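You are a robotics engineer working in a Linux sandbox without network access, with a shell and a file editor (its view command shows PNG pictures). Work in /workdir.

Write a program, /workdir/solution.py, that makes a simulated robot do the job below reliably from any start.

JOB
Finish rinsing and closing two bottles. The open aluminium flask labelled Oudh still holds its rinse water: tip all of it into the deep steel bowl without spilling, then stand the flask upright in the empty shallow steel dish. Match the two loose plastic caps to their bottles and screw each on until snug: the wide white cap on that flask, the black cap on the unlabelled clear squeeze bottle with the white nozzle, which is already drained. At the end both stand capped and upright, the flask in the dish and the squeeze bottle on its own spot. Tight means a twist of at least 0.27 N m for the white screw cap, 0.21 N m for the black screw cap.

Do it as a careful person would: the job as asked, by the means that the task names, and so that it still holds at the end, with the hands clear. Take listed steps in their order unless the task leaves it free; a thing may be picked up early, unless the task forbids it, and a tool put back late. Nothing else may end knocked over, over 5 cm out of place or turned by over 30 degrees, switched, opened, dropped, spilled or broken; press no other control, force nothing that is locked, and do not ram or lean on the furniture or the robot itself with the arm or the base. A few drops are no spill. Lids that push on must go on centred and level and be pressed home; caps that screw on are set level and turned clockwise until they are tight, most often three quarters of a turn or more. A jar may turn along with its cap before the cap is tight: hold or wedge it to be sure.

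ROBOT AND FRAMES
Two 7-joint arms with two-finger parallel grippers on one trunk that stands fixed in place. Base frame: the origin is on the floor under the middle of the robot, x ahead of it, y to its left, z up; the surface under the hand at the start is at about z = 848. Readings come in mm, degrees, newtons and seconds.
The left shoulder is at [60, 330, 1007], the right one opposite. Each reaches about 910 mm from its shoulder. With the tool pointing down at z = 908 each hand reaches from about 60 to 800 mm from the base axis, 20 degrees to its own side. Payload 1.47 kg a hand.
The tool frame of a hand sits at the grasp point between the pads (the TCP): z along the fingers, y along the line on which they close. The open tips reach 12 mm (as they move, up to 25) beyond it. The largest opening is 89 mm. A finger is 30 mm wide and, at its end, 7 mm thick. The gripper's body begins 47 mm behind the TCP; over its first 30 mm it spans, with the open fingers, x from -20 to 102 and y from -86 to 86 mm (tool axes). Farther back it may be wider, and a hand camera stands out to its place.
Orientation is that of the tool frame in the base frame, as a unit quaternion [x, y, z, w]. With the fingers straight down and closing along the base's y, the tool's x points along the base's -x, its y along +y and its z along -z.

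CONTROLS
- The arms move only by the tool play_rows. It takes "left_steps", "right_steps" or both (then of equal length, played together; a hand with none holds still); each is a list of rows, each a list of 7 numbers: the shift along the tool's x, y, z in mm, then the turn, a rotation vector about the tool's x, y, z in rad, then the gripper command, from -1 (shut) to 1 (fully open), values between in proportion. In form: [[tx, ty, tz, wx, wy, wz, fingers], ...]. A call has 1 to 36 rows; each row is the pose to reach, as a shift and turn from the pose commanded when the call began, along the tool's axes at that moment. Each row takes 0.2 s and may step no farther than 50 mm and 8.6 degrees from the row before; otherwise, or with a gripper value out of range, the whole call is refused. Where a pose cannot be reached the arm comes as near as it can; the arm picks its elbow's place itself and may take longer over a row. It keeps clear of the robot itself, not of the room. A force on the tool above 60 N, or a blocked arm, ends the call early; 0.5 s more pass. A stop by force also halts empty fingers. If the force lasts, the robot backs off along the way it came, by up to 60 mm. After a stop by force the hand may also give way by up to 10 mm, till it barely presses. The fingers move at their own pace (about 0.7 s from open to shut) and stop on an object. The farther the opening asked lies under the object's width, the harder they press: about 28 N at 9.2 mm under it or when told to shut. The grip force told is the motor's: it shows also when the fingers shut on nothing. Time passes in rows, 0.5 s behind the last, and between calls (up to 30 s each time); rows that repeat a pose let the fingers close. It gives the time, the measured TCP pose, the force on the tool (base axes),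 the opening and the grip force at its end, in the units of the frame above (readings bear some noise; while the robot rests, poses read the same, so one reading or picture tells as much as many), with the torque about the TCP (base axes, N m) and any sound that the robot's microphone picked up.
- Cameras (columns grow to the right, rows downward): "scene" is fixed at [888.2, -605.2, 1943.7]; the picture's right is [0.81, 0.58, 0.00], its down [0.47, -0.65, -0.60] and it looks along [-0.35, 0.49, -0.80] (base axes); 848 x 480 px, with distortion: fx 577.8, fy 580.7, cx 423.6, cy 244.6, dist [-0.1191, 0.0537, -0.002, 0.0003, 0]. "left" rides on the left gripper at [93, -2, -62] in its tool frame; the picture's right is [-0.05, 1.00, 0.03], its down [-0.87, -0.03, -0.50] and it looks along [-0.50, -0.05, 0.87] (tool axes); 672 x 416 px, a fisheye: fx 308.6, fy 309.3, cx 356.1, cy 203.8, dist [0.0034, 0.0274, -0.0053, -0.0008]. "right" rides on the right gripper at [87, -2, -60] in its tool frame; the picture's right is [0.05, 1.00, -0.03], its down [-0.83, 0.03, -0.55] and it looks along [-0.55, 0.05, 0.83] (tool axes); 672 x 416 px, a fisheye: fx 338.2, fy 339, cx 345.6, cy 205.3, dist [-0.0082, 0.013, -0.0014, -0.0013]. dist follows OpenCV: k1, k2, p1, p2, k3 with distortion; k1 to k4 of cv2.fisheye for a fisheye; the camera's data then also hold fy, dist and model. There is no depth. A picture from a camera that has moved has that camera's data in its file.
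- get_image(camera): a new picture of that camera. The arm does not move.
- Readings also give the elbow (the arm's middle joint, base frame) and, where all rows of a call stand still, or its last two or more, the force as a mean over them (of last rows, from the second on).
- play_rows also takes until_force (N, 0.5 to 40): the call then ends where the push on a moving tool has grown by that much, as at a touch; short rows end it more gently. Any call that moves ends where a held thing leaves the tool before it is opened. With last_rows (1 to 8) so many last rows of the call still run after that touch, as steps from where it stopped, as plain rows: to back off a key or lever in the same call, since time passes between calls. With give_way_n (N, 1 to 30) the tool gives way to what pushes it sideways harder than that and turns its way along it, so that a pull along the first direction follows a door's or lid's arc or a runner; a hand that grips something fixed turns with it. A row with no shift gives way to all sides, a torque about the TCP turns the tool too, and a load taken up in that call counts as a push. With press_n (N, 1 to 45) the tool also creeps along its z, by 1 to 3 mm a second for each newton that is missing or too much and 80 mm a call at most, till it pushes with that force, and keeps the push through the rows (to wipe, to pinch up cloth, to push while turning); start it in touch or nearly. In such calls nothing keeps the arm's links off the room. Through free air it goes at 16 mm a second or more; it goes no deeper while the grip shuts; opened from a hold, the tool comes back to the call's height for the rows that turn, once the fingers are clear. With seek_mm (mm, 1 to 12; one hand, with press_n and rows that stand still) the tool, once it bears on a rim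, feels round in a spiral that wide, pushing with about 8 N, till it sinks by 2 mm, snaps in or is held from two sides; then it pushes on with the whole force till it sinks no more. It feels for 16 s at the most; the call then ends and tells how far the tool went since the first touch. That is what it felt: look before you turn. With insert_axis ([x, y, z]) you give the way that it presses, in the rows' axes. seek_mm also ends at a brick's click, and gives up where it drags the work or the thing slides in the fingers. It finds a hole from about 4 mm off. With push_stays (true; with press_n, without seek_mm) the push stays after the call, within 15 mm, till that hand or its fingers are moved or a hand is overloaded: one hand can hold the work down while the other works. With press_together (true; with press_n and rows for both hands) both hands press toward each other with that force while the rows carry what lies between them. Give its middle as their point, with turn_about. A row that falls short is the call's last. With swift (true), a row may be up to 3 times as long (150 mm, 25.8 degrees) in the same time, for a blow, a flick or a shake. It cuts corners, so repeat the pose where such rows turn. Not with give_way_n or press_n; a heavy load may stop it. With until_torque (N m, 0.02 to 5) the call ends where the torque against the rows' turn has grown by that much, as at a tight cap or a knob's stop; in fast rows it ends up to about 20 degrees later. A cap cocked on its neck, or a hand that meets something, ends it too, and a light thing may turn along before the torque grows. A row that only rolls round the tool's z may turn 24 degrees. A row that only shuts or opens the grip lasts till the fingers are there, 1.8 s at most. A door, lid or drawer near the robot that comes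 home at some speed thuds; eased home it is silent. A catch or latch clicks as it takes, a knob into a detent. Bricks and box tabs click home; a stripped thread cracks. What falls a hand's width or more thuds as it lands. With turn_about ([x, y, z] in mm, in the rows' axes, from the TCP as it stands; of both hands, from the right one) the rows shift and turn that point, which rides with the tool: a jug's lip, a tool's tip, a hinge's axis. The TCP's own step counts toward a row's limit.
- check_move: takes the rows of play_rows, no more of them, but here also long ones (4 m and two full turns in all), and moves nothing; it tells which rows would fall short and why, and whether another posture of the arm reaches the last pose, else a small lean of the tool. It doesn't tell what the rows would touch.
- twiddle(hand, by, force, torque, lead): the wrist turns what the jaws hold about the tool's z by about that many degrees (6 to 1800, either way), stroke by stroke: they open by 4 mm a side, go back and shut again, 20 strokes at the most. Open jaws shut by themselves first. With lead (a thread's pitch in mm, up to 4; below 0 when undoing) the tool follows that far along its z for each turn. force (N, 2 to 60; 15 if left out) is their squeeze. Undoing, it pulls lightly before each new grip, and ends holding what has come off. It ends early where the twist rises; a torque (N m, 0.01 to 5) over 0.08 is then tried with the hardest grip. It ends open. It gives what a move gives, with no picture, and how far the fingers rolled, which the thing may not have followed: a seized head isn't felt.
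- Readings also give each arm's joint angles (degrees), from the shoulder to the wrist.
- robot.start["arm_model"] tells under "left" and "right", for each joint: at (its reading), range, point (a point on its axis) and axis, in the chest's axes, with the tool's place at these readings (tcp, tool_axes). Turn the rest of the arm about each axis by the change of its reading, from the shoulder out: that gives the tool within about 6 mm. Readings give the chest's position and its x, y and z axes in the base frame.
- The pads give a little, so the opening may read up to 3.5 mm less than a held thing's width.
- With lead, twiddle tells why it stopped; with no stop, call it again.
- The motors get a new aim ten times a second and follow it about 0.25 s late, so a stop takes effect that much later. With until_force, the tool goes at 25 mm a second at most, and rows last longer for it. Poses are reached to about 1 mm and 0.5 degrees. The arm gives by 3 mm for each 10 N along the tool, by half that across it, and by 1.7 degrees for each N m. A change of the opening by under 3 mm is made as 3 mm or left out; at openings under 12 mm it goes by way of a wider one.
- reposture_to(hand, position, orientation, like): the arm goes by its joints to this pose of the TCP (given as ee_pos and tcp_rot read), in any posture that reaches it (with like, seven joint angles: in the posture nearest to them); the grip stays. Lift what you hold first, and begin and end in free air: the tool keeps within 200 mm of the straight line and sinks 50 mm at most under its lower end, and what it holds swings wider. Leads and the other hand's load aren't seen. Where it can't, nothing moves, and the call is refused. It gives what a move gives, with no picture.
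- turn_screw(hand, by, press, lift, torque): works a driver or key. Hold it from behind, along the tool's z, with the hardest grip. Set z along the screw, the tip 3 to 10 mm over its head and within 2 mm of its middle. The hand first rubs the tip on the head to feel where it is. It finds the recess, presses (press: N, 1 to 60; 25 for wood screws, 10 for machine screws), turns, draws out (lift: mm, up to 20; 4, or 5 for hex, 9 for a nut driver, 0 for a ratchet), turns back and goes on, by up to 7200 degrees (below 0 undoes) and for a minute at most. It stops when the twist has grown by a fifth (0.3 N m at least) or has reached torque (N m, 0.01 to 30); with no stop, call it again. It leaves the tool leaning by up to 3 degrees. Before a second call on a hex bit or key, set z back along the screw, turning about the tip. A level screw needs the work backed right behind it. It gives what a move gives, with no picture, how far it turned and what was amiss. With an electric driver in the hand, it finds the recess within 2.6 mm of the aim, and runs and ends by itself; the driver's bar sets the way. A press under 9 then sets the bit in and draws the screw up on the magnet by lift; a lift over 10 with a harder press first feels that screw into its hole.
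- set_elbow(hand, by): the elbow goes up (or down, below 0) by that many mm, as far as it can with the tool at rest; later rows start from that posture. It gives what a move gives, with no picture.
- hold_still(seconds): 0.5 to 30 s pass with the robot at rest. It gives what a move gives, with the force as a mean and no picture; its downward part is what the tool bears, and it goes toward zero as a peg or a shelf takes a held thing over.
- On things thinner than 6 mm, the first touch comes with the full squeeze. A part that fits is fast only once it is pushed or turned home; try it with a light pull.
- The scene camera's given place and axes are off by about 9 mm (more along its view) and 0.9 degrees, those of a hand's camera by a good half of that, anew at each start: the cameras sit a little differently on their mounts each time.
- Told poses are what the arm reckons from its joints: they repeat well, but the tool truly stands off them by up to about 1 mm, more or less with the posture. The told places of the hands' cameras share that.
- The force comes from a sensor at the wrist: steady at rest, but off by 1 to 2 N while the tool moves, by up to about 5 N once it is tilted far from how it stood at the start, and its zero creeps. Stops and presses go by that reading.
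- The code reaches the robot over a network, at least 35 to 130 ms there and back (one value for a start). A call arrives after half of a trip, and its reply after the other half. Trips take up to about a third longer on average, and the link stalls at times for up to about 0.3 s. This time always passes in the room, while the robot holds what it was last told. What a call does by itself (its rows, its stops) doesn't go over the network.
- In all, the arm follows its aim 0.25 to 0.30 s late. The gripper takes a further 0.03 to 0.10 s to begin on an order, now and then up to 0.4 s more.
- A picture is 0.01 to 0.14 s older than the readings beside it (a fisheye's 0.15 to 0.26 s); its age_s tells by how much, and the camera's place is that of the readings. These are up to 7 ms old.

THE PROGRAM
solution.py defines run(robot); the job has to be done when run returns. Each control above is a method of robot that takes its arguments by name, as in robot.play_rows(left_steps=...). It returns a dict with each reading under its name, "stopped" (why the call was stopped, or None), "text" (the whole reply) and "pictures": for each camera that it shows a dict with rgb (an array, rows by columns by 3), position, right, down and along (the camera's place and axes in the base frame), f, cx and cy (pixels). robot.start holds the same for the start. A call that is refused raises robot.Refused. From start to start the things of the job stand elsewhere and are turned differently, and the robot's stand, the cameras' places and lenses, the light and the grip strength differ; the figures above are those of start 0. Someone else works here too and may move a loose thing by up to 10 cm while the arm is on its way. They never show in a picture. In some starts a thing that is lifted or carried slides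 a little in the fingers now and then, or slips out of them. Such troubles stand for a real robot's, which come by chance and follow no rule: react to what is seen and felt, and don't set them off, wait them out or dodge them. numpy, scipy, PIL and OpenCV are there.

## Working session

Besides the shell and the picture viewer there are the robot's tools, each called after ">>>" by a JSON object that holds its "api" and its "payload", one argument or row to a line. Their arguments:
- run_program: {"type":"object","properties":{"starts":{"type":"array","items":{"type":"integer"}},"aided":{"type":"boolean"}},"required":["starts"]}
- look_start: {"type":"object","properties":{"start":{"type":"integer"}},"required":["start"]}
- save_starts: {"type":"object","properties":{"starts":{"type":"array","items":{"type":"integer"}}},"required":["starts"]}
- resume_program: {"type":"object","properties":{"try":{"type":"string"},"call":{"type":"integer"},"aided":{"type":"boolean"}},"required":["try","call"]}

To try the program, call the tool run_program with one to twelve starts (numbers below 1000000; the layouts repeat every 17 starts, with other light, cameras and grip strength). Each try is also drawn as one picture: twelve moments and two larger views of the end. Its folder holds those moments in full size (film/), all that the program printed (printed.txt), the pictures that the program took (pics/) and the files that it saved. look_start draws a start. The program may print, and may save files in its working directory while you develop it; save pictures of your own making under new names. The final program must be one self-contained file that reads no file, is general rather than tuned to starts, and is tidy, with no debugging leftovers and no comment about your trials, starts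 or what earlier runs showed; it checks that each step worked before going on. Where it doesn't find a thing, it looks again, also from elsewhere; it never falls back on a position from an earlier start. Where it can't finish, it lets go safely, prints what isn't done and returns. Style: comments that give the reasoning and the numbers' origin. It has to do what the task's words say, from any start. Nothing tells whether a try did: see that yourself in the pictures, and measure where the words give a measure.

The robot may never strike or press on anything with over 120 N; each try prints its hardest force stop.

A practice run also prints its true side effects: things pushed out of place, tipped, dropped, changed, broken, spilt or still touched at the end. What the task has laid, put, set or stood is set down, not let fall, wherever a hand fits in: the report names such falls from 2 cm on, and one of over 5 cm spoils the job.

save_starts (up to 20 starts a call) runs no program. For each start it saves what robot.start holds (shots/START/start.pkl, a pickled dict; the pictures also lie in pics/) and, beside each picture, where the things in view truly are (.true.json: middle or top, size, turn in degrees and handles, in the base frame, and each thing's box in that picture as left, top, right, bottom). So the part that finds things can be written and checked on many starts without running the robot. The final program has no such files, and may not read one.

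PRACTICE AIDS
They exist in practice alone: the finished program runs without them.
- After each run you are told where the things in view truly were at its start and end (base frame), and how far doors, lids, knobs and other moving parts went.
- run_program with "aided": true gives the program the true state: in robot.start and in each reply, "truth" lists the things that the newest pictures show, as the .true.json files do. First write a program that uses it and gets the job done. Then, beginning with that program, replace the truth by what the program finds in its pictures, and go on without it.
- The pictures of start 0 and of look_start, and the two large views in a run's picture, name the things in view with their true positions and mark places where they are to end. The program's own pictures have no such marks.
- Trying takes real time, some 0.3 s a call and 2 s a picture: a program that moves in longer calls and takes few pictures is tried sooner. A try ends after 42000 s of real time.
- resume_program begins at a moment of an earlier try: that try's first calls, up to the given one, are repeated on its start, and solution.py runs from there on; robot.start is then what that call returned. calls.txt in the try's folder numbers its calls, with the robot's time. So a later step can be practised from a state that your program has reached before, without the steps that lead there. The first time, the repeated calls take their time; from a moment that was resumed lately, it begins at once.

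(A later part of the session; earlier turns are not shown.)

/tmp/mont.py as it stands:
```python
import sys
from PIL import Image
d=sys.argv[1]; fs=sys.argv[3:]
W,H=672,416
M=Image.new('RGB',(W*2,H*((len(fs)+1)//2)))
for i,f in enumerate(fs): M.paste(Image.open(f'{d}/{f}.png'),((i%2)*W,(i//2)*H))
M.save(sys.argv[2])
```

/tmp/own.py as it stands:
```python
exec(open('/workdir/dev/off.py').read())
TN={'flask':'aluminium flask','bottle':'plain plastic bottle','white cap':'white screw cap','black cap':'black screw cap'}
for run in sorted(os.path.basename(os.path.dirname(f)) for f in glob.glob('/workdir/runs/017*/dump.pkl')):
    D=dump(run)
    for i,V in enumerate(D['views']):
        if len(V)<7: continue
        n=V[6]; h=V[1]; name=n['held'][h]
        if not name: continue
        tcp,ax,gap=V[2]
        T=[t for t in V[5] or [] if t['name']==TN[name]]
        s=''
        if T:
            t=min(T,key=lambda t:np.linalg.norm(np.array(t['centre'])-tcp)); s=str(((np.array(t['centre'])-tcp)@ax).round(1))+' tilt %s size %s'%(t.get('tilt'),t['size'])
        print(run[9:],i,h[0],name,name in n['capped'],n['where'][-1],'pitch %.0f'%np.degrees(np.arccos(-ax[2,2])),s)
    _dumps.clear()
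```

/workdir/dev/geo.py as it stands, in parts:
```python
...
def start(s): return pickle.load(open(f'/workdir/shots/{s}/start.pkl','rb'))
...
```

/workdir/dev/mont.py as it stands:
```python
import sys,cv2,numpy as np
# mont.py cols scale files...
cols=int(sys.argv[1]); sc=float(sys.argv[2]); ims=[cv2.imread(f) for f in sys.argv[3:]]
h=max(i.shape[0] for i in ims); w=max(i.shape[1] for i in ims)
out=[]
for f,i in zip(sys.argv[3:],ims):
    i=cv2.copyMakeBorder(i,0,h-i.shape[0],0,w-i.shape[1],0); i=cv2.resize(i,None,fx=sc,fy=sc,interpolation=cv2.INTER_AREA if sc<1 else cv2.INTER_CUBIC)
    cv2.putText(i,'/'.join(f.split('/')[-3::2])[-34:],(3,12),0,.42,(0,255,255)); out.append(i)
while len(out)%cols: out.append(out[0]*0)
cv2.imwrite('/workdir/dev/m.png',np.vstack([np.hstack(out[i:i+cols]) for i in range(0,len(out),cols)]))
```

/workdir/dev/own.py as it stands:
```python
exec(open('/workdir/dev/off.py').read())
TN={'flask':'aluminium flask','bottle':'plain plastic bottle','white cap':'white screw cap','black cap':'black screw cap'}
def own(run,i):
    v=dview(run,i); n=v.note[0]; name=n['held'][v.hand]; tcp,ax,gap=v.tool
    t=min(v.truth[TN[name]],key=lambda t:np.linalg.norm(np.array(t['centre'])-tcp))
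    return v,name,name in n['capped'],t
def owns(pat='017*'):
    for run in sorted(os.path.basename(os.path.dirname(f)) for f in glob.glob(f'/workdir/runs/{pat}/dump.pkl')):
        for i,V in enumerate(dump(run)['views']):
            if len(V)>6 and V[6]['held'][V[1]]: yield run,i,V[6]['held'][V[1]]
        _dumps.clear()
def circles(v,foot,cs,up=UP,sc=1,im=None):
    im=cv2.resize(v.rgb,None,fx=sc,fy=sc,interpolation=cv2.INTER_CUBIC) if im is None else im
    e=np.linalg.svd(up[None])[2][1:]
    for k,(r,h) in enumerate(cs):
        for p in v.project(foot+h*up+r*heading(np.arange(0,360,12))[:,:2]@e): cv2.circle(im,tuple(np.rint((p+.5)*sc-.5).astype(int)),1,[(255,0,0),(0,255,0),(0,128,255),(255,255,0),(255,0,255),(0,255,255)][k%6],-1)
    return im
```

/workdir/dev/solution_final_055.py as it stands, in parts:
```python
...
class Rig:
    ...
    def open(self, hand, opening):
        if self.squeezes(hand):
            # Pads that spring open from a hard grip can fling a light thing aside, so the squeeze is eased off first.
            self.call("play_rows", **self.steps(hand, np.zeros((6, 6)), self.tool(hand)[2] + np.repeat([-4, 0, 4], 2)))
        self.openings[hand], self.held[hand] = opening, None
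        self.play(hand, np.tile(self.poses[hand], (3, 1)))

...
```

```bash
cd /workdir && sed -n 396,596p dev/solution_final_055.py; ls dev | tr '\n' ' '; cat > solution.py <<'EOF'
def run(robot):
    print(robot.start["right_ee_pos"], robot.start["left_ee_pos"], robot.start["right_finger_gap"], robot.start["left_finger_gap"], robot.start["stopped"])
    for c in ("scene", "left"):
        for t in robot.get_image(camera=c).get("truth", []):
            if "flask" in t["name"]: print(c, t)
EOF
```

```text
def arc(radius, height, part, channel, sign=1, count=12):
    """Points of a level circle's edge; angles count from the side that faces the camera."""
    low, high = {"all": (0, 360), "near": (-80, 80), "far": (100, 260)}[part]
    a = np.radians(low + (high - low) * (np.arange(count) + 0.5) / count)
    return [(radius * c, radius * s, height, -s, c, 0, channel, sign) for c, s in zip(np.cos(a), np.sin(a))]


def flanks(radius, low, high, channel, sign=1, count=3):
    """Points of an upright cylinder's two outlines."""
    return [(0, side * radius, h, 0, 0, 1, channel, sign) for side in (-1, 1) for h in np.linspace(low, high, count)]


BRIGHT, PALE, RED = range(3)

# The edges of each thing, in mm from the middle of its foot, and the channel that is higher (1) or lower (-1) inside.
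EDGES = {
    "flask": arc(12.3, 122, "all", BRIGHT, -1, 20) + arc(17.3, 104, "near", BRIGHT, 1, 10) + flanks(29, 40, 75, RED, -1),
    "bottle": arc(9.6, 94.5, "far", PALE) + flanks(10.5, 80, 90, PALE, 1, 4) + arc(11.2, 79, "near", PALE, 1, 6),
    "white cap": arc(17.2, 15.5, "all", PALE, 1, 24) + arc(17.2, 1, "near", RED, -1, 6),
    "black cap": arc(12.6, 26, "all", RED, -1, 20) + flanks(13, 6, 20, BRIGHT, -1) + arc(12.6, 1.5, "near", BRIGHT, -1, 8),
    "capped flask": arc(17.2, 126, "all", PALE, 1, 24) + flanks(29, 40, 75, RED, -1),
    "capped bottle": arc(12.6, 106, "all", RED, -1, 20) + flanks(13, 86, 100, BRIGHT, -1) + arc(12.6, 82, "near", BRIGHT, -1, 8),
    "bowl": arc(41, 6, "far", BRIGHT, 1, 16) + arc(57.5, 65, "far", RED, -1, 16) + arc(56, 64, "near", BRIGHT, 1, 16),
    "dish": arc(41, 3, "all", BRIGHT, 1, 24) + arc(50.5, 16, "all", RED, -1, 24),
}
EDGES = {name: np.array(rows, float) for name, rows in EDGES.items()}


def channels(view):
    """Brightness, paleness (blue, which wood and cloth lack) and redness, as bytes in which a clear step is 24."""
    if not hasattr(view, "channels"):
        level = np.log(blur(view.rgb, 0.7) / 12 + 1)
        red = level[..., 0] - (level[..., 1] + level[..., 2]) / 2
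        steps = np.dstack([level.mean(2) / 0.35, level[..., 2] / 0.5, 4 + red / 0.16, view.valid])
        view.channels = np.rint(24 * steps).clip(0, 255).astype(np.uint8)
    return view.channels


def contrast(view, edges, feet, width, ups):
    """For a thing at each of these feet: how clearly the view shows each edge point (-1 to 1), and whether it can."""
    ups = np.broadcast_to(ups, feet.shape)
    sideways = np.cross(ups, view.place - feet)
    sideways /= np.linalg.norm(sideways, axis=1, keepdims=True)
    frame = np.stack([np.cross(sideways, ups), sideways, ups], 1)
    # Seen from its foot's side, the near and far halves of a thing's circles change roles.
    frame[:, 0] *= np.sign(((view.place - feet) * ups).sum(1, keepdims=True) - edges[:, 2].mean())
    points = feet[:, None] + edges[:, :3] @ frame
    sight = points - view.place
    across = np.cross(edges[:, 3:6] @ frame, sight)
    outward = (edges[:, :3] * (1, 1, 0)) @ frame
    # Never closer to the edge than 1.3 pixels, which is the lens's blur.
    reach = np.maximum(width, 1.3 * np.linalg.norm(sight, axis=2) / view.f[0])
    across *= (np.sign((across * outward).sum(2)) * reach / np.linalg.norm(across, axis=2))[..., None]
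    inner, outer = (view.sample(points + side * across, channels(view))[0] / 24 for side in (-1, 1))
    step = (inner - outer)[:, np.arange(len(edges)), edges[:, 6].astype(int)]
    seen = np.minimum(inner[..., 3], outer[..., 3]) > 0.99
    return np.tanh(np.where(edges[:, 7], step * edges[:, 7], np.abs(step))) * seen, seen


def evidence(views, edges, feet, width, ups=UP):
    """Mean clearness of a thing's edges over the views; what is mostly out of sight gets little."""
    parts = [contrast(view, edges, feet, width, ups) for view in views]
    seen = sum(s.mean(1) for _, s in parts)
    return sum(c.mean(1) for c, _ in parts) / np.maximum(seen, min(0.7 * len(views), 4))


def refine(views, edges, foot):
    """The foot near this one at which the edges fit best, and the evidence there."""
    for step, width in ((1.5, 2.0), (0.5, 1.0), (0.2, 0.8)):
        offsets = np.array(list(itertools.product(range(-4, 5), range(-4, 5), [0]))) * step
        scores = evidence(views, edges, foot + offsets, width)
        weights = np.exp((scores - scores.max()) / 0.01)
        foot = foot + weights @ offsets / weights.sum()
    return foot, evidence(views, edges, foot[None], 2.0)[0]


def search(views, edges, feet):
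    """The likeliest places of a thing among these feet, as (foot, evidence), the best first."""
    scores = np.concatenate([evidence(views, edges, part, 3.0) for part in np.array_split(feet, 1 + len(feet) // 1000)])
    found = []
    for _ in range(4):
        foot = feet[scores.argmax()]
        found.append(refine(views, edges, foot))
        scores[np.linalg.norm(feet - foot, axis=1) < 30] = -1
    return sorted(found, key=lambda f: -f[1])


def outline(radius, low, high, channel, sign=1, count=3):
    """Points all round a cylinder's outline, whichever way it is seen."""
    return (flanks(radius, 0.8 * low + 0.2 * high, 0.2 * low + 0.8 * high, channel, sign, count)
            + arc(radius, low, "near", channel, sign, 4) + arc(radius, high, "far", channel, sign, 4))


# The edges of each thing when it lies on its side. Of the clear bottle's body, only a faint paleness shows.
BODY = flanks(22.5, 8, 62, PALE) + arc(21, 1, "near", PALE, 1, 2)
LYING_EDGES = {
    "flask": outline(26, 1, 92, PALE, 1, 4)[:-4] + flanks(14, 104, 118, PALE, 1, 2) + arc(13, 123, "far", PALE, 1, 2),
    "capped flask": outline(26, 1, 92, PALE, 1, 4)[:-4] + flanks(17, 112, 124, PALE, 1, 2) + arc(17, 126, "far", PALE, 1, 2),
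    "bottle": outline(10.5, 78, 94.5, PALE, 1, 2) + flanks(3, 100, 100, PALE, 1, 1) + BODY,
    "capped bottle": outline(13, 80, 106, BRIGHT, -1, 2) + BODY,
    "white cap": outline(17, 0, 15.5, PALE, 1, 2),
    "black cap": outline(13, 0, 26, BRIGHT, -1),
}
LYING_EDGES = {name: np.array(rows, float) for name, rows in LYING_EDGES.items()}


def search_lying(views, edges, kind, places, azimuths=range(0, 360, 15)):
    """For a thing on its side near these places: the ground under its middle, where its top points, and the evidence."""
    def scores(tries, width):
        tops = heading(tries[:, 3])
        return evidence(views, edges, tries[:, :3] + kind.tiers[0][0] * UP - kind.middle * tops, width, tops)

    tries = np.array([(*place, azimuth) for place in places for azimuth in azimuths])
    coarse = np.concatenate([scores(tries[first:first + 2000], 4) for first in range(0, len(tries), 2000)])
    steps = np.array(list(itertools.product(range(-3, 4), range(-3, 4), [0], range(-6, 7))))
    found = []
    for best in tries[np.argsort(coarse)[-8:]]:
        for size in (2, 1):
            best = best + size * steps[scores(best + size * steps, size + 1).argmax()]
        found.append((best[:3], heading(best[3]), scores(best[None], 2)[0]))
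    return max(found, key=lambda f: f[2])


def is_upturned(view, kind, foot):
    """Whether a close view from above shows a cap's rim round a darker inside: that gives over 0.6, a closed top under 0."""
    rim = np.array(arc(kind.tiers[0][0] - 2, 2 * kind.middle, "all", BRIGHT, -1, 24))
    return evidence([view], rim, foot[None], 0.9)[0] > 0.3


def mark_glassware(views, room):
    """Enter the glass beaker and the roll-on bottle where the height map misses them: their floors show as pale discs."""
    wood = ndimage.binary_erosion(room.table & ~room.block, iterations=12) & (np.abs(room.grid.xy[..., 1]) < 450)
    mapped = room.rises > 0
    # Bare wood and cloth show such a disc with less evidence than this. Of the beaker, the map may hold a mere speck.
    for ground, taken, radius, height, least in ((wood, morph(mapped, cv2.MORPH_OPEN, 3), 19.5, 59, 0.2),
                                                 (room.block, mapped, 8.5, 66, 0.38)):
        cells = room.grid.at(room.ground)[ground & ~ndimage.binary_dilation(taken, iterations=7)]
        foot, clearness = search(views, np.array(arc(radius, 2, "all", PALE, 1, 16)), cells)[0]
        if clearness > least:
            room.rises[apart(room.grid.xy, foot) < radius + 4] = height


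def speckle(views, foot):
    """How uneven a dish's floor looks from above: under 0.1 when it is empty, over 0.2 with small parts on it."""
    floor = foot + Grid(3, (-21, -21), (22, 22)).at(4)
    looks = [view.sample(floor, channels(view))[0] / 24 for view in views if (view.place - foot)[2] > 0.6 * apart(view.place, foot)]
    return np.median([look[..., :3].std((0, 1)).mean() for look in looks if look[..., 3].min() > 0.99] or [1])


# What the camera of the holding hand sees of each thing, from 4 to 12 cm off; a sign of 0 takes a step either way.
HELD_EDGES = {
    "flask": arc(12.7, 122.7, "all", BRIGHT, -1, 20) + arc(17, 106, "all", BRIGHT, 1, 20) + arc(12.6, 106, "all", BRIGHT, 1, 20),
    "bottle": arc(9.8, 94.5, "far", PALE) + arc(11.2, 79, "near", PALE) + arc(1.2, 104, "all", BRIGHT, -1, 8),
    "white cap": arc(17, 15.5, "far", PALE, 0) + arc(17, 15.5, "near", BRIGHT, 0, 8) + arc(17.2, 0.5, "near", PALE, 0),
    "black cap": arc(12.6, 26, "far", BRIGHT, 0) + arc(12.6, 26, "near", BRIGHT, 1, 8) + arc(12.6, 1, "near", BRIGHT, -1),
    "capped flask": arc(17, 126, "all", PALE, 1, 24),
    "capped bottle": arc(12.8, 106, "far", RED, -1) + arc(12.8, 106, "near", BRIGHT, 0),
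}
HELD_EDGES = {name: np.array(rows, float) for name, rows in HELD_EDGES.items()}


def past_the_top(view, edges, feet, ups):
    """Which edge points the thing's own top leaves in sight: narrower edges are seen through it, others round it."""
    (x, y, height), radius = edges[:, :3].T, np.linalg.norm(edges[:, :2], axis=1)
    rim, sight = radius[height.argmax()], view.place - feet
    share = (height.max() - height) / ((sight * ups).sum(1, keepdims=True) - height)
    passing = np.hypot(x + share * (np.linalg.norm(np.cross(sight, ups), axis=1, keepdims=True) - x), y - share * y)
    return (share == 0) | np.where(radius < rim - 0.05, passing < rim - 0.7, passing > rim + 1.7)


def slide_seen(view, edges, foot, up):
    """Foot and added lean of a thing in the jaws that was last known at this foot, and the evidence for them.

    Between flat pads it can only shift in their plane and lean about the line on which they close.
    """
    tcp, axes, _ = view.tool
    top, gripped = edges[:, 2].max(), (tcp - foot) @ up

    def fit(*stages):
        slide = np.zeros(4)
        for counts, steps, width in (*stages, ((2, 2, 2, 3), (0.4, 0.4, 0.4, 1), 0.4)):
            slides = slide + np.array(list(itertools.product(*[range(-n, n + 1) for n in counts]))) * steps
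            slides = slides[np.abs(slides[:, 3]) < 16]
            ups = Rotation.from_rotvec(np.radians(slides[:, 3:]) * axes[:, 1]).apply(up)
            feet = foot + top * (up - ups) + slides[:, :3] @ axes.T
            clear, seen = contrast(view, edges, feet, width, ups)
            # What is hidden speaks neither for nor against; where the picture leaves a choice, the smaller slide wins.
            clearness = np.where(seen & past_the_top(view, edges, feet, ups), clear, 0.4).mean(1)
            size = np.c_[(feet - foot + gripped * (ups - up)) @ axes, slides[:, 3]] / (8, 4, 5, 9)
            best = np.argmax(clearness - 0.03 * np.linalg.norm(size, axis=1))
            slide = slides[best]
        return feet[best], slide[3], clearness[best]

    near = fit(((2, 2, 2, 1), (1, 1, 1, 2), 0.7))
    far = fit(((17, 0, 10, 2), (2, 0, 2, 6), 1.5), ((3, 2, 3, 7), (1, 1, 1, 2), 0.7))
    # Edges in the background can make a wrong fit better by up to 0.06.
    return far if far[2] > near[2] + 0.08 else near


a1.py a2.py a3.py a4.py a5.py a6.py a7.py a8.py a9.py arr.py b1.py b2.py bk.pkl build.sh c1.py c2.py c3.py cal0.pkl cal1.pkl cal11.pkl cal13.pkl cal2.pkl cal3.pkl cal4.pkl cal7.pkl com.py dbg.py e1.py e10.py e11.py e12.py e13.py e2.py e3.py e4.py e5.py e6.py e7.py e8.py e9.py fake.py found0.pkl found1.pkl found11.pkl found13.pkl found2.pkl found3.pkl found4.pkl found7.pkl geo.py glass.pkl harness146.py held.py heldset.pkl heldset.py heldset2.pkl hs.py kin.py lg.sh lib0.py m.png m2.png mont.py moved.py off.py own.py pre.py probe146.py probe159a.py room0.pkl room1.pkl room11.pkl room13.pkl room2.pkl room3.pkl room4.pkl room7.pkl seeks.py side.py solution_final_052.py solution_final_055.py src_ctx10 src_ctx4 src_ctx5 src_ctx6 src_ctx9 st.py st2.py stage.py sub.py t.py tr.sh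 tw.sh upr.pkl vol0.npy vol11.npy vol2.npy vol4.npy 
```

```bash
cd /workdir && python3 /tmp/mont.py runs/055_start159/pics /tmp/a.png 103_left 181_left 252_left 326_left 278_right 353_right
```

```text
(no output)
```

View /tmp/a.png

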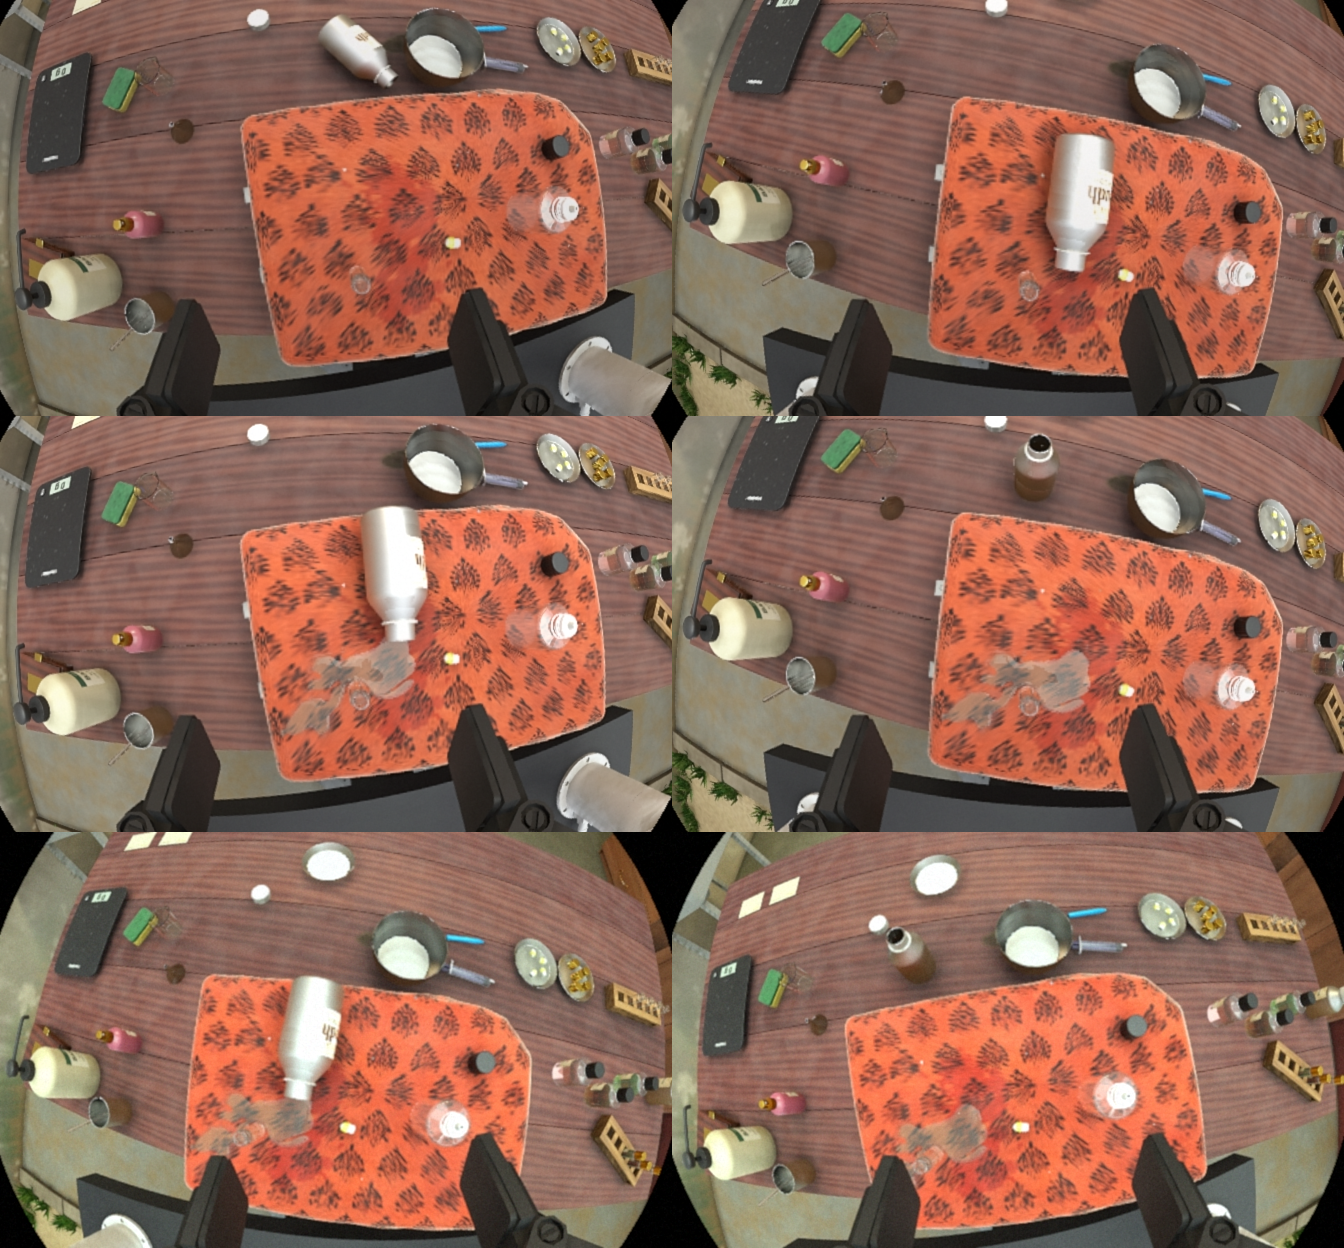

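```bash
cd /workdir && cat dev/hs.py dev/heldset.py; cat dev/com.py | head -60; cat > solution.py <<'EOF'
import numpy as np
from scipy.spatial.transform import Rotation
def run(robot):
    R = Rotation.from_quat(robot.start["right_tcp_rot"]).as_matrix()
    g = 2 * 42.7 / 89 - 1
    for k in range(3):
        r = robot.play_rows(right_steps=[[*(np.array([0, 0, -1.5 * (i + 1)]) @ R), 0, 0, 0, g] for i in range(34)], until_force=3)
        print(r["time"], r["right_ee_pos"], r["right_finger_gap"], r["right_wrist_force"], r["stopped"])
        for t in robot.get_image(camera="left").get("truth", []):
            if "flask" in t["name"]: print(t)
        if r["stopped"]: break
EOF
```

```text
exec(open('/workdir/dev/own.py').read())
HS=pickle.load(open('/workdir/dev/heldset.pkl','rb'))
def hcase(c):
    p,h,tool,mount,scr,truth,n=c['V']; p=dict(p); p['rgb']=cv2.imdecode(p['rgb'],1); v=View(p,h,tool,mount,scr)
    name=n['held'][h]; pose=n['poses'][h]; foot=pose[:3]+load_axes(pose)@n['offsets'][h]; up=load_axes(pose)[:,2]
    ts=[t for t in truth or [] if t['name']==TN[name]]
    t=min(ts,key=lambda t:np.linalg.norm(np.array(t['centre'])-tool[0])) if ts else None
    return v,pose,foot,up,t
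def hkind(c):
    n=c['V'][6]; name=n['held'][c['V'][1]]; return ('capped ' if name in n['capped'] else '')+name
HALF={'flask':61,'bottle':45.5,'black cap':13,'white cap':8}
def score(kind,edges=None,allrows=False):
    E=HELD_EDGES[kind] if edges is None else np.array(edges,float); errs=[]
    for c in HS:
        if hkind(c)!=kind: continue
        v,pose,foot,up,t=hcase(c)
        f,lean,cl=slide_seen(v,E,foot,up); u=Rotation.from_rotvec(np.radians(lean)*v.tool[1][:,1]).apply(up)
        if t is None: print(c['run'],c['i'],'no truth',(f-foot)@turn('z',pose[3]),lean,'%.2f'%cl); continue
        hh=HALF[kind.replace('capped ','')]; A=turn('z',pose[3])
        e0=(t['centre']-(foot+hh*up))@A; e=(t['centre']-(f+hh*u))@A; tl=np.degrees(np.arccos(min(u[2],1)))
        errs.append([*e,abs(tl-t['tilt']),cl])
        if allrows or np.abs(e0).max()>2.5 or np.abs(e).max()>2.5 or abs(tl-t['tilt'])>2 or t['tilt']>1: print('  ',c['run'],c['i'],'pitch %.0f'%pose[4],'before',e0.round(1),'after',e.round(1),'tilt true',t['tilt'],'est %.0f (lean %.0f)'%(tl,lean),'%.2f'%cl)
    errs=np.array(errs)
    if len(errs): print(kind,len(errs),'rms',np.sqrt((errs**2).mean(0)),'max',np.abs(errs).max(0),'min cl %.2f'%errs[:,4].min())
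# collect all held views (with truth) of runs 018+ into one small pickle
exec(open('/workdir/dev/own.py').read())
out=[]
for pat in sys.argv[1:]:
  for run in sorted(os.path.basename(os.path.dirname(f)) for f in glob.glob(f'/workdir/runs/{pat}/dump.pkl')):
    D=dump(run)
    for i,V in enumerate(D['views']):
        n=V[6]; h=V[1]
        if n['held'][h] and 'has_slid' in n['where']:
            out.append(dict(run=run,i=i,V=V,mount=D['mounts'][h]))
    _dumps.clear()
pickle.dump(out,open('/workdir/dev/heldset.pkl','wb')); print(len(out))
def solve(A,h,p,R,seed=None):
    c=A.ch[h]; rng=np.random.default_rng(0)
    q0=rng.uniform(c.lim[:,0],c.lim[:,1],(200,7)); q0[:,0]*=.4; q0[:,2]*=.2; q0[:,1]=q0[:,1]*.4+.4
    q,e=c.ik(np.array(p,float),R,q0); q=q[e<1]
    t,_,P,Ax=c.fk(q); sc=P[:,3,2]*.3+P[:,5,2]-100*np.abs(q[:,2])
    return np.degrees(q[np.argmax(sc)])
def go(A,h,p,R):
    A.repo(h,p,R,solve(A,h,p,R)); A.show(h)
def weigh(A,h,tag=''):
    r=A.call('hold_still',seconds=1); print('weigh',tag,r[h+'_wrist_force'],r[h+'_ft_torque'],r[h+'_finger_gap'],r[h+'_gripper_force'],[k for k in r if 'sound' in k or 'heard' in k])
def tr(r,name):
    for t in r.get('truth',[]):
        if t['name']==name: print('   truth',t)
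Z=np.array([0,0,1.])
def short(A,h,tag=''):
    r=A.last; p,R=A.pose(h); o='left' if h=='right' else 'right'
    print(tag,'t',r['time'],p,'yaw %.1f'%np.degrees(np.arctan2(R[1,0],R[0,0])),'F',r[h+'_wrist_force'],'T',r[h+'_ft_torque'],'gap',r[h+'_finger_gap'],r[h+'_gripper_force'],'| F',r[o+'_wrist_force'],'T',r[o+'_ft_torque'],r[o+'_finger_gap'],r.get('stopped'),{k:v for k,v in r.items() if not k.startswith(('left_','right_','chest','text','time','stopped','pictures','truth','left joints','right joints'))})
def near(r,name,p):
    for t in r.get('truth',[]):
        if t['name']==name and np.linalg.norm(np.array(t['centre'][:2])-p[:2])<60: print('   truth',name,t['centre'],t['yaw'],t['tilt'],t['foot_top_z'])
def mini(A,h,tag):
    r=A.last; p,R=A.pose(h); print(tag,p,'yaw %.1f'%np.degrees(np.arctan2(R[1,0],R[0,0])),r[h+'_wrist_force'],r[h+'_ft_torque'],r[h+'_finger_gap'],(r['stopped'] or '')[:50],{k:v for k,v in r.items() if not k.startswith(('left','right','chest','text','time','stopped','pictures','truth'))})
```

>>> {"api": "resume_program", "payload": {
  "try": "055_start159",
  "call": 67,
  "aided": true
}}

```text
start 159: the program ran to its end; ended at 140 s after 4 calls; force stops 0; side effects: oudh flask is still touched; picture: runs/059_start159/film.png
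truly, at the start (base frame, mm): aluminium flask middle [706.0, 28.0, 779.0], turned 83.0 degrees; steel wash bowl middle [616.0, -144.0, 751.0], turned -87.0 degrees; steel drip dish middle [813.0, -5.0, 727.0], turned 83.0 degrees; plain plastic bottle middle [373.0, -154.0, 894.0], turned 83.0 degrees; white nozzle middle [373.0, -154.0, 940.0], turned 83.0 degrees; roll-on bottle middle [345.0, 40.0, 881.0], turned 83.0 degrees; black screw cap middle [436.0, -212.0, 861.0], turned 83.0 degrees; roller plug middle [358.0, -62.0, 854.0], turned -51.0 degrees; atomiser button middle [447.0, 329.0, 816.0], slid to -0.0 (shut 0.0, open 6.0); oil pump middle [388.0, 453.0, 907.0], slid to -0.0 (shut 0.0, open 13.0); glass stirring rod middle [310.0, 355.0, 778.0], turned 136.0 degrees
truly, at the end (base frame, mm): aluminium flask middle [707.0, 27.0, 780.0], turned 81.0 degrees; steel wash bowl middle [616.0, -144.0, 751.0], turned -87.0 degrees; steel drip dish middle [813.0, -5.0, 727.0], turned 83.0 degrees; plain plastic bottle middle [373.0, -154.0, 894.0], turned 83.0 degrees; white screw cap middle [736.0, 115.0, 726.0], turned 83.0 degrees; small glass beaker middle [670.0, 289.0, 747.0], turned 141.0 degrees; small steel funnel middle [580.0, 259.0, 738.0], turned 70.0 degrees; syringe plunger middle [600.0, -245.0, 727.0], slid to -0.0 (shut 0.0, open 58.0); atomiser button middle [447.0, 329.0, 816.0], slid to -0.0 (shut 0.0, open 6.0); sponge middle [683.0, 368.0, 731.0]; roller plug middle [358.0, -62.0, 854.0], turned -51.0 degrees; black screw cap middle [436.0, -212.0, 861.0], turned 83.0 degrees; oil pump middle [388.0, 453.0, 907.0], slid to -0.0 (shut 0.0, open 13.0); roll-on bottle middle [345.0, 40.0, 881.0], turned 83.0 degrees; white nozzle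 middle [373.0, -154.0, 940.0], turned 83.0 degrees; rose water atomiser middle [447.0, 329.0, 761.0], turned 101.0 degrees
truly, parts that move: atomiser button slides from 0 (shut) to 6 (open) mm: -0 at the start, -0 to -0 on the way, -0 at the end; oil pump slides from 0 (shut) to 13 (open) mm: -0 at the start, -0 to -0 on the way, -0 at the end; syringe plunger slides from 0 (shut) to 58 (open) mm: -0 at the start, -0 to -0 on the way, -0 at the end
135.5 [707.6, 22.6, 845.6] 55.7 [2.1, 0.3, -0.3] None
{'name': 'aluminium flask', 'centre': [707.0, 26.0, 805.0], 'size': [58.0, 58.0, 123.0], 'yaw': 81.0, 'tilt': 0, 'foot_top_z': [744.0, 867.0]}
140.4 [708.0, 22.9, 819.8] 55.7 [2.2, 0.2, 0.5] stopped in row 21 (right hand): the force on the tool changed by as much as was asked; the commanded pose now lies on the row's line, as far along as the tool got
{'name': 'aluminium flask', 'centre': [707.0, 27.0, 780.0], 'size': [58.0, 58.0, 123.0], 'yaw': 81.0, 'tilt': 0, 'foot_top_z': [718.0, 841.0]}
```

```bash
cd /workdir && cp dev/solution_final_055.py solution.py; cat dev/own.py; nproc; ls runs/*/dump.pkl | wc -l; cat runs/055_start159/pics/084_right.json; python3 - <<'EOF'
import pickle,collections
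for f in ('heldset','heldset2'):
    H=pickle.load(open(f'/workdir/dev/{f}.pkl','rb'))
    print(f,len(H),collections.Counter(c['run'][:3] for c in H), sum(c['V'][5] is not None for c in H))
c=H[0]; print({k:v for k,v in c['V'][0].items() if k!='rgb'}, c['V'][6])
EOF
sed -n 92,162p solution.py
```

```text
exec(open('/workdir/dev/off.py').read())
TN={'flask':'aluminium flask','bottle':'plain plastic bottle','white cap':'white screw cap','black cap':'black screw cap'}
def own(run,i):
    v=dview(run,i); n=v.note[0]; name=n['held'][v.hand]; tcp,ax,gap=v.tool
    t=min(v.truth[TN[name]],key=lambda t:np.linalg.norm(np.array(t['centre'])-tcp))
    return v,name,name in n['capped'],t
def owns(pat='017*'):
    for run in sorted(os.path.basename(os.path.dirname(f)) for f in glob.glob(f'/workdir/runs/{pat}/dump.pkl')):
        for i,V in enumerate(dump(run)['views']):
            if len(V)>6 and V[6]['held'][V[1]]: yield run,i,V[6]['held'][V[1]]
        _dumps.clear()
def circles(v,foot,cs,up=UP,sc=1,im=None):
    im=cv2.resize(v.rgb,None,fx=sc,fy=sc,interpolation=cv2.INTER_CUBIC) if im is None else im
    e=np.linalg.svd(up[None])[2][1:]
    for k,(r,h) in enumerate(cs):
        for p in v.project(foot+h*up+r*heading(np.arange(0,360,12))[:,:2]@e): cv2.circle(im,tuple(np.rint((p+.5)*sc-.5).astype(int)),1,[(255,0,0),(0,255,0),(0,128,255),(255,255,0),(255,0,255),(0,255,255)][k%6],-1)
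    return im
2
104
{"position": [705.0, 20.6, 1003.8], "right": [0.9965, 0.045, -0.0707], "down": [0.0021, -0.8568, -0.5156], "along": [-0.0838, 0.5136, -0.8539], "f": 311.9, "cx": 332.7, "cy": 212.6, "fy": 312.7, "dist": [-0.0047, 0.0096, -0.0017, -0.0013], "model": "fisheye", "age_s": 0.235}heldset 438 Counter({'018': 98, '028': 97, '019': 96, '024': 89, '027': 58}) 341
heldset2 457 Counter({'029': 114, '048': 99, '028': 97, '024': 89, '027': 58}) 147
{'position': array([ 551. , -159.5, 1002.5]), 'right': array([ 0.9353, -0.3529, -0.0291]), 'down': array([-0.319 , -0.8039, -0.5019]), 'along': array([ 0.1537,  0.4787, -0.8644]), 'f': 312.0, 'cx': 347.7, 'cy': 213.0, 'fy': 312.7, 'dist': array([-0.0227,  0.0237, -0.0045,  0.    ]), 'model': 'fisheye', 'age_s': 0.18} {'held': {'left': None, 'right': 'flask'}, 'where': ['work', 'empty_flask', 'pour', 'carry', 'has_slid'], 'feet': {'dish': array([ 447.50989289, -134.52265078,  714.8744491 ]), 'bowl': array([581.07842368,  -9.0355498 , 714.8744491 ]), 'flask': array([ 557.27339246, -152.013033  ,  714.8744491 ]), 'bottle': array([862.22630409,  75.16066625, 842.72908983]), 'white cap': array([ 540.35251561, -242.21690998,  714.8744491 ]), 'black cap': array([790.93679786, 123.77347797, 842.72908983])}, 'capped': set(), 'poses': {'left': array([ 467.81550516,  191.81444019, 1092.72908983,  -80.        ,
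         62.        ,    0.        ,    0.        ]), 'right': array([ 555.43896355, -157.65882468,  892.7       ,   72.        ,
         58.        ,    0.        ,    0.        ])}, 'offsets': {'right': array([  5.60711452,  -0.        , -57.8255509 ])}}
class View:
    """One picture of a hand's fisheye camera, with its geometry."""

    def __init__(self, picture, hand, tool, mount, screens):
        """The tool is given as TCP, axes and opening; screens are balls (middles, radii) that hide the room."""
        self.hand, self.tool, self.screens = hand, tool, screens
        self.rgb = np.asarray(picture["rgb"], np.uint8)
        self.grey = self.rgb.mean(2, dtype=np.float32)
        self.f = np.array([picture["f"], picture["fy"]], float)
        self.centre = np.array([picture["cx"], picture["cy"]], float)
        self.dist = np.r_[1.0, picture["dist"]][::-1]
        told = Rotation.from_matrix(np.array([picture[k] for k in ("right", "down", "along")]).T)
        self.told = np.array(picture["position"], float), told.as_matrix()
        self.remount(mount)
        self.valid = self.free_pixels()
        level = np.log(blur(self.rgb, 1) + 8)
        redness = level[..., 0] - level[..., 1]
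        # Colour casts differ from picture to picture, but the cloth is always redder than most of one.
        self.reddish = morph(redness > np.median(redness[self.valid]) + 0.12, cv2.MORPH_CLOSE, 15) & self.valid

    def remount(self, error):
        """Correct the told place by the mount's error: shift (mm) and turn (degrees) in camera axes."""
        place, axes = self.told
        self.place = place + axes @ error[:3]
        self.axes = axes @ Rotation.from_rotvec(np.radians(error[3:])).as_matrix()

    def project(self, points):
        q = (points - self.place) @ self.axes
        r = np.hypot(q[..., 0], q[..., 1]) + 1e-9
        angle = np.minimum(np.arctan2(r, q[..., 2]), 1.4)
        scale = angle * np.polyval(self.dist, angle * angle) / r
        return q[..., :2] * scale[..., None] * self.f + self.centre

    def rays(self, pixels):
        m = (pixels - self.centre) / self.f
        r = np.hypot(m[..., 0], m[..., 1]) + 1e-9
        angle = r
        for _ in range(6):
            angle = r / np.polyval(self.dist, angle * angle)
        return np.concatenate([m * (np.sin(angle) / r)[..., None], np.cos(angle)[..., None]], -1) @ self.axes.T

    def on_plane(self, pixels, z):
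        d = self.rays(pixels)
        return self.place + d * ((z - self.place[2]) / d[..., 2])[..., None]

    def free_pixels(self):
        """1 where a pixel shows the room: inside the lens's circle, and neither an own finger nor a screen."""
        tcp, axes, gap = self.tool
        lit = (blur(self.grey, 1) > 6).astype(np.uint8)
        rows, columns = np.indices(lit.shape)
        inner = np.hypot(columns - self.centre[0], rows - self.centre[1]) < 300
        valid = cv2.erode(lit | inner.astype(np.uint8), np.ones((7, 7), np.uint8))
        pad, link = ((-2, -2), (10, -2), (-2, 45), (14, 45)), ((4, 34), (19, 34), (50, 70), (4, 70))
        for side, part in itertools.product((-1, 1), (pad, link)):
            corners = [(x, side * (gap / 2 + y), fingertip(gap) - z) for x in (-16, 17) for y, z in part]
            hull = cv2.convexHull(self.project(tcp + np.array(corners) @ axes.T).astype(np.int32))
            cv2.fillConvexPoly(valid, hull, 0)
        for middle, radius in zip(*self.screens):
            sight = middle - self.place
            if sight @ self.axes[:, 2] > 0.2 * np.linalg.norm(sight):
                outline = middle + (radius + 2) * heading(np.arange(0, 360, 24))[:, :2] @ np.linalg.svd(sight[None])[2][1:]
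                cv2.fillConvexPoly(valid, self.project(outline).astype(np.int32), 0)
        return valid > 0

    def sample(self, points, *images):
        """The images' values where these points of the room appear (0 outside the picture)."""
        uv = self.project(points).astype(np.float32)
        return [cv2.remap(image.astype(np.float32) if image.dtype == bool else image, uv, None, cv2.INTER_LINEAR)
                for image in images]
```

```bash
cd /workdir; md5sum solution.py; head -20 dev/off.py; cp dev/heldset.pkl dev/heldset_old.pkl; time python3 dev/heldset.py '018*' '019*' '024*' '027*' '028*' '029*' '03*' '04*' '050*' '051*' && python3 - <<'EOF'
import pickle,collections
H=pickle.load(open('/workdir/dev/heldset.pkl','rb'))
print(collections.Counter(c['run'][:3] for c in H))
print(collections.Counter((('capped ' if c['V'][6]['held'][c['V'][1]] in c['V'][6]['capped'] else '')+c['V'][6]['held'][c['V'][1]]) for c in H))
EOF
```

```text
18cf48937c17aa861f47dd921fe3034a  solution.py
import sys,glob,json,pickle,time,os; sys.path.insert(0,'/workdir/dev')
import geo
src=''.join(open(f).read() for f in sorted(glob.glob('/workdir/src/p*.py')))
exec(compile(src,'all','exec'))
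_dumps={}
def dump(run):
    if run not in _dumps: _dumps[run]=pickle.load(open(f'/workdir/runs/{run}/dump.pkl','rb'))
    return _dumps[run]
def dview(run,i,cal=True):
    D=dump(run); p,h,tool,mount,scr,truth=D['views'][i][:6]; p=dict(p); p['rgb']=cv2.imdecode(p['rgb'],1)
    v=View(p,h,tool,D['mounts'][h] if cal else np.zeros(6),scr); v.truth={}
    for t in truth or []: v.truth.setdefault(t['name'],[]).append(t)
    v.note=D['views'][i][6:]; return v
def droom(run):
    R=Room.__new__(Room); R.__dict__=dict(dump(run)['room']); R.grid=Grid(4); return R
def dplanner(run,feet):
    D=dump(run); arms={h:Arm(D['start'],h) for h in HANDS}
    P=Planner(arms,Terrain(droom(run),feet,{}),feet,{},{})
    for h in HANDS:
        q,_=arms[h].postures(PARKED[h][None]); q=q[np.argmin(np.abs(q[:,4]))]; P=P.beside(h,q[None],89)
1050
Counter({'051': 122, '049': 120, '050': 117, '029': 114, '048': 99, '018': 98, '028': 97, '019': 96, '024': 89, '027': 58, '031': 21, '047': 7, '032': 4, '039': 4, '042': 4})
Counter({'flask': 439, 'black cap': 240, 'white cap': 158, 'capped flask': 84, 'capped bottle': 67, 'bottle': 62})
real	0m8.737s
user	0m1.314s
sys	0m2.123s
```

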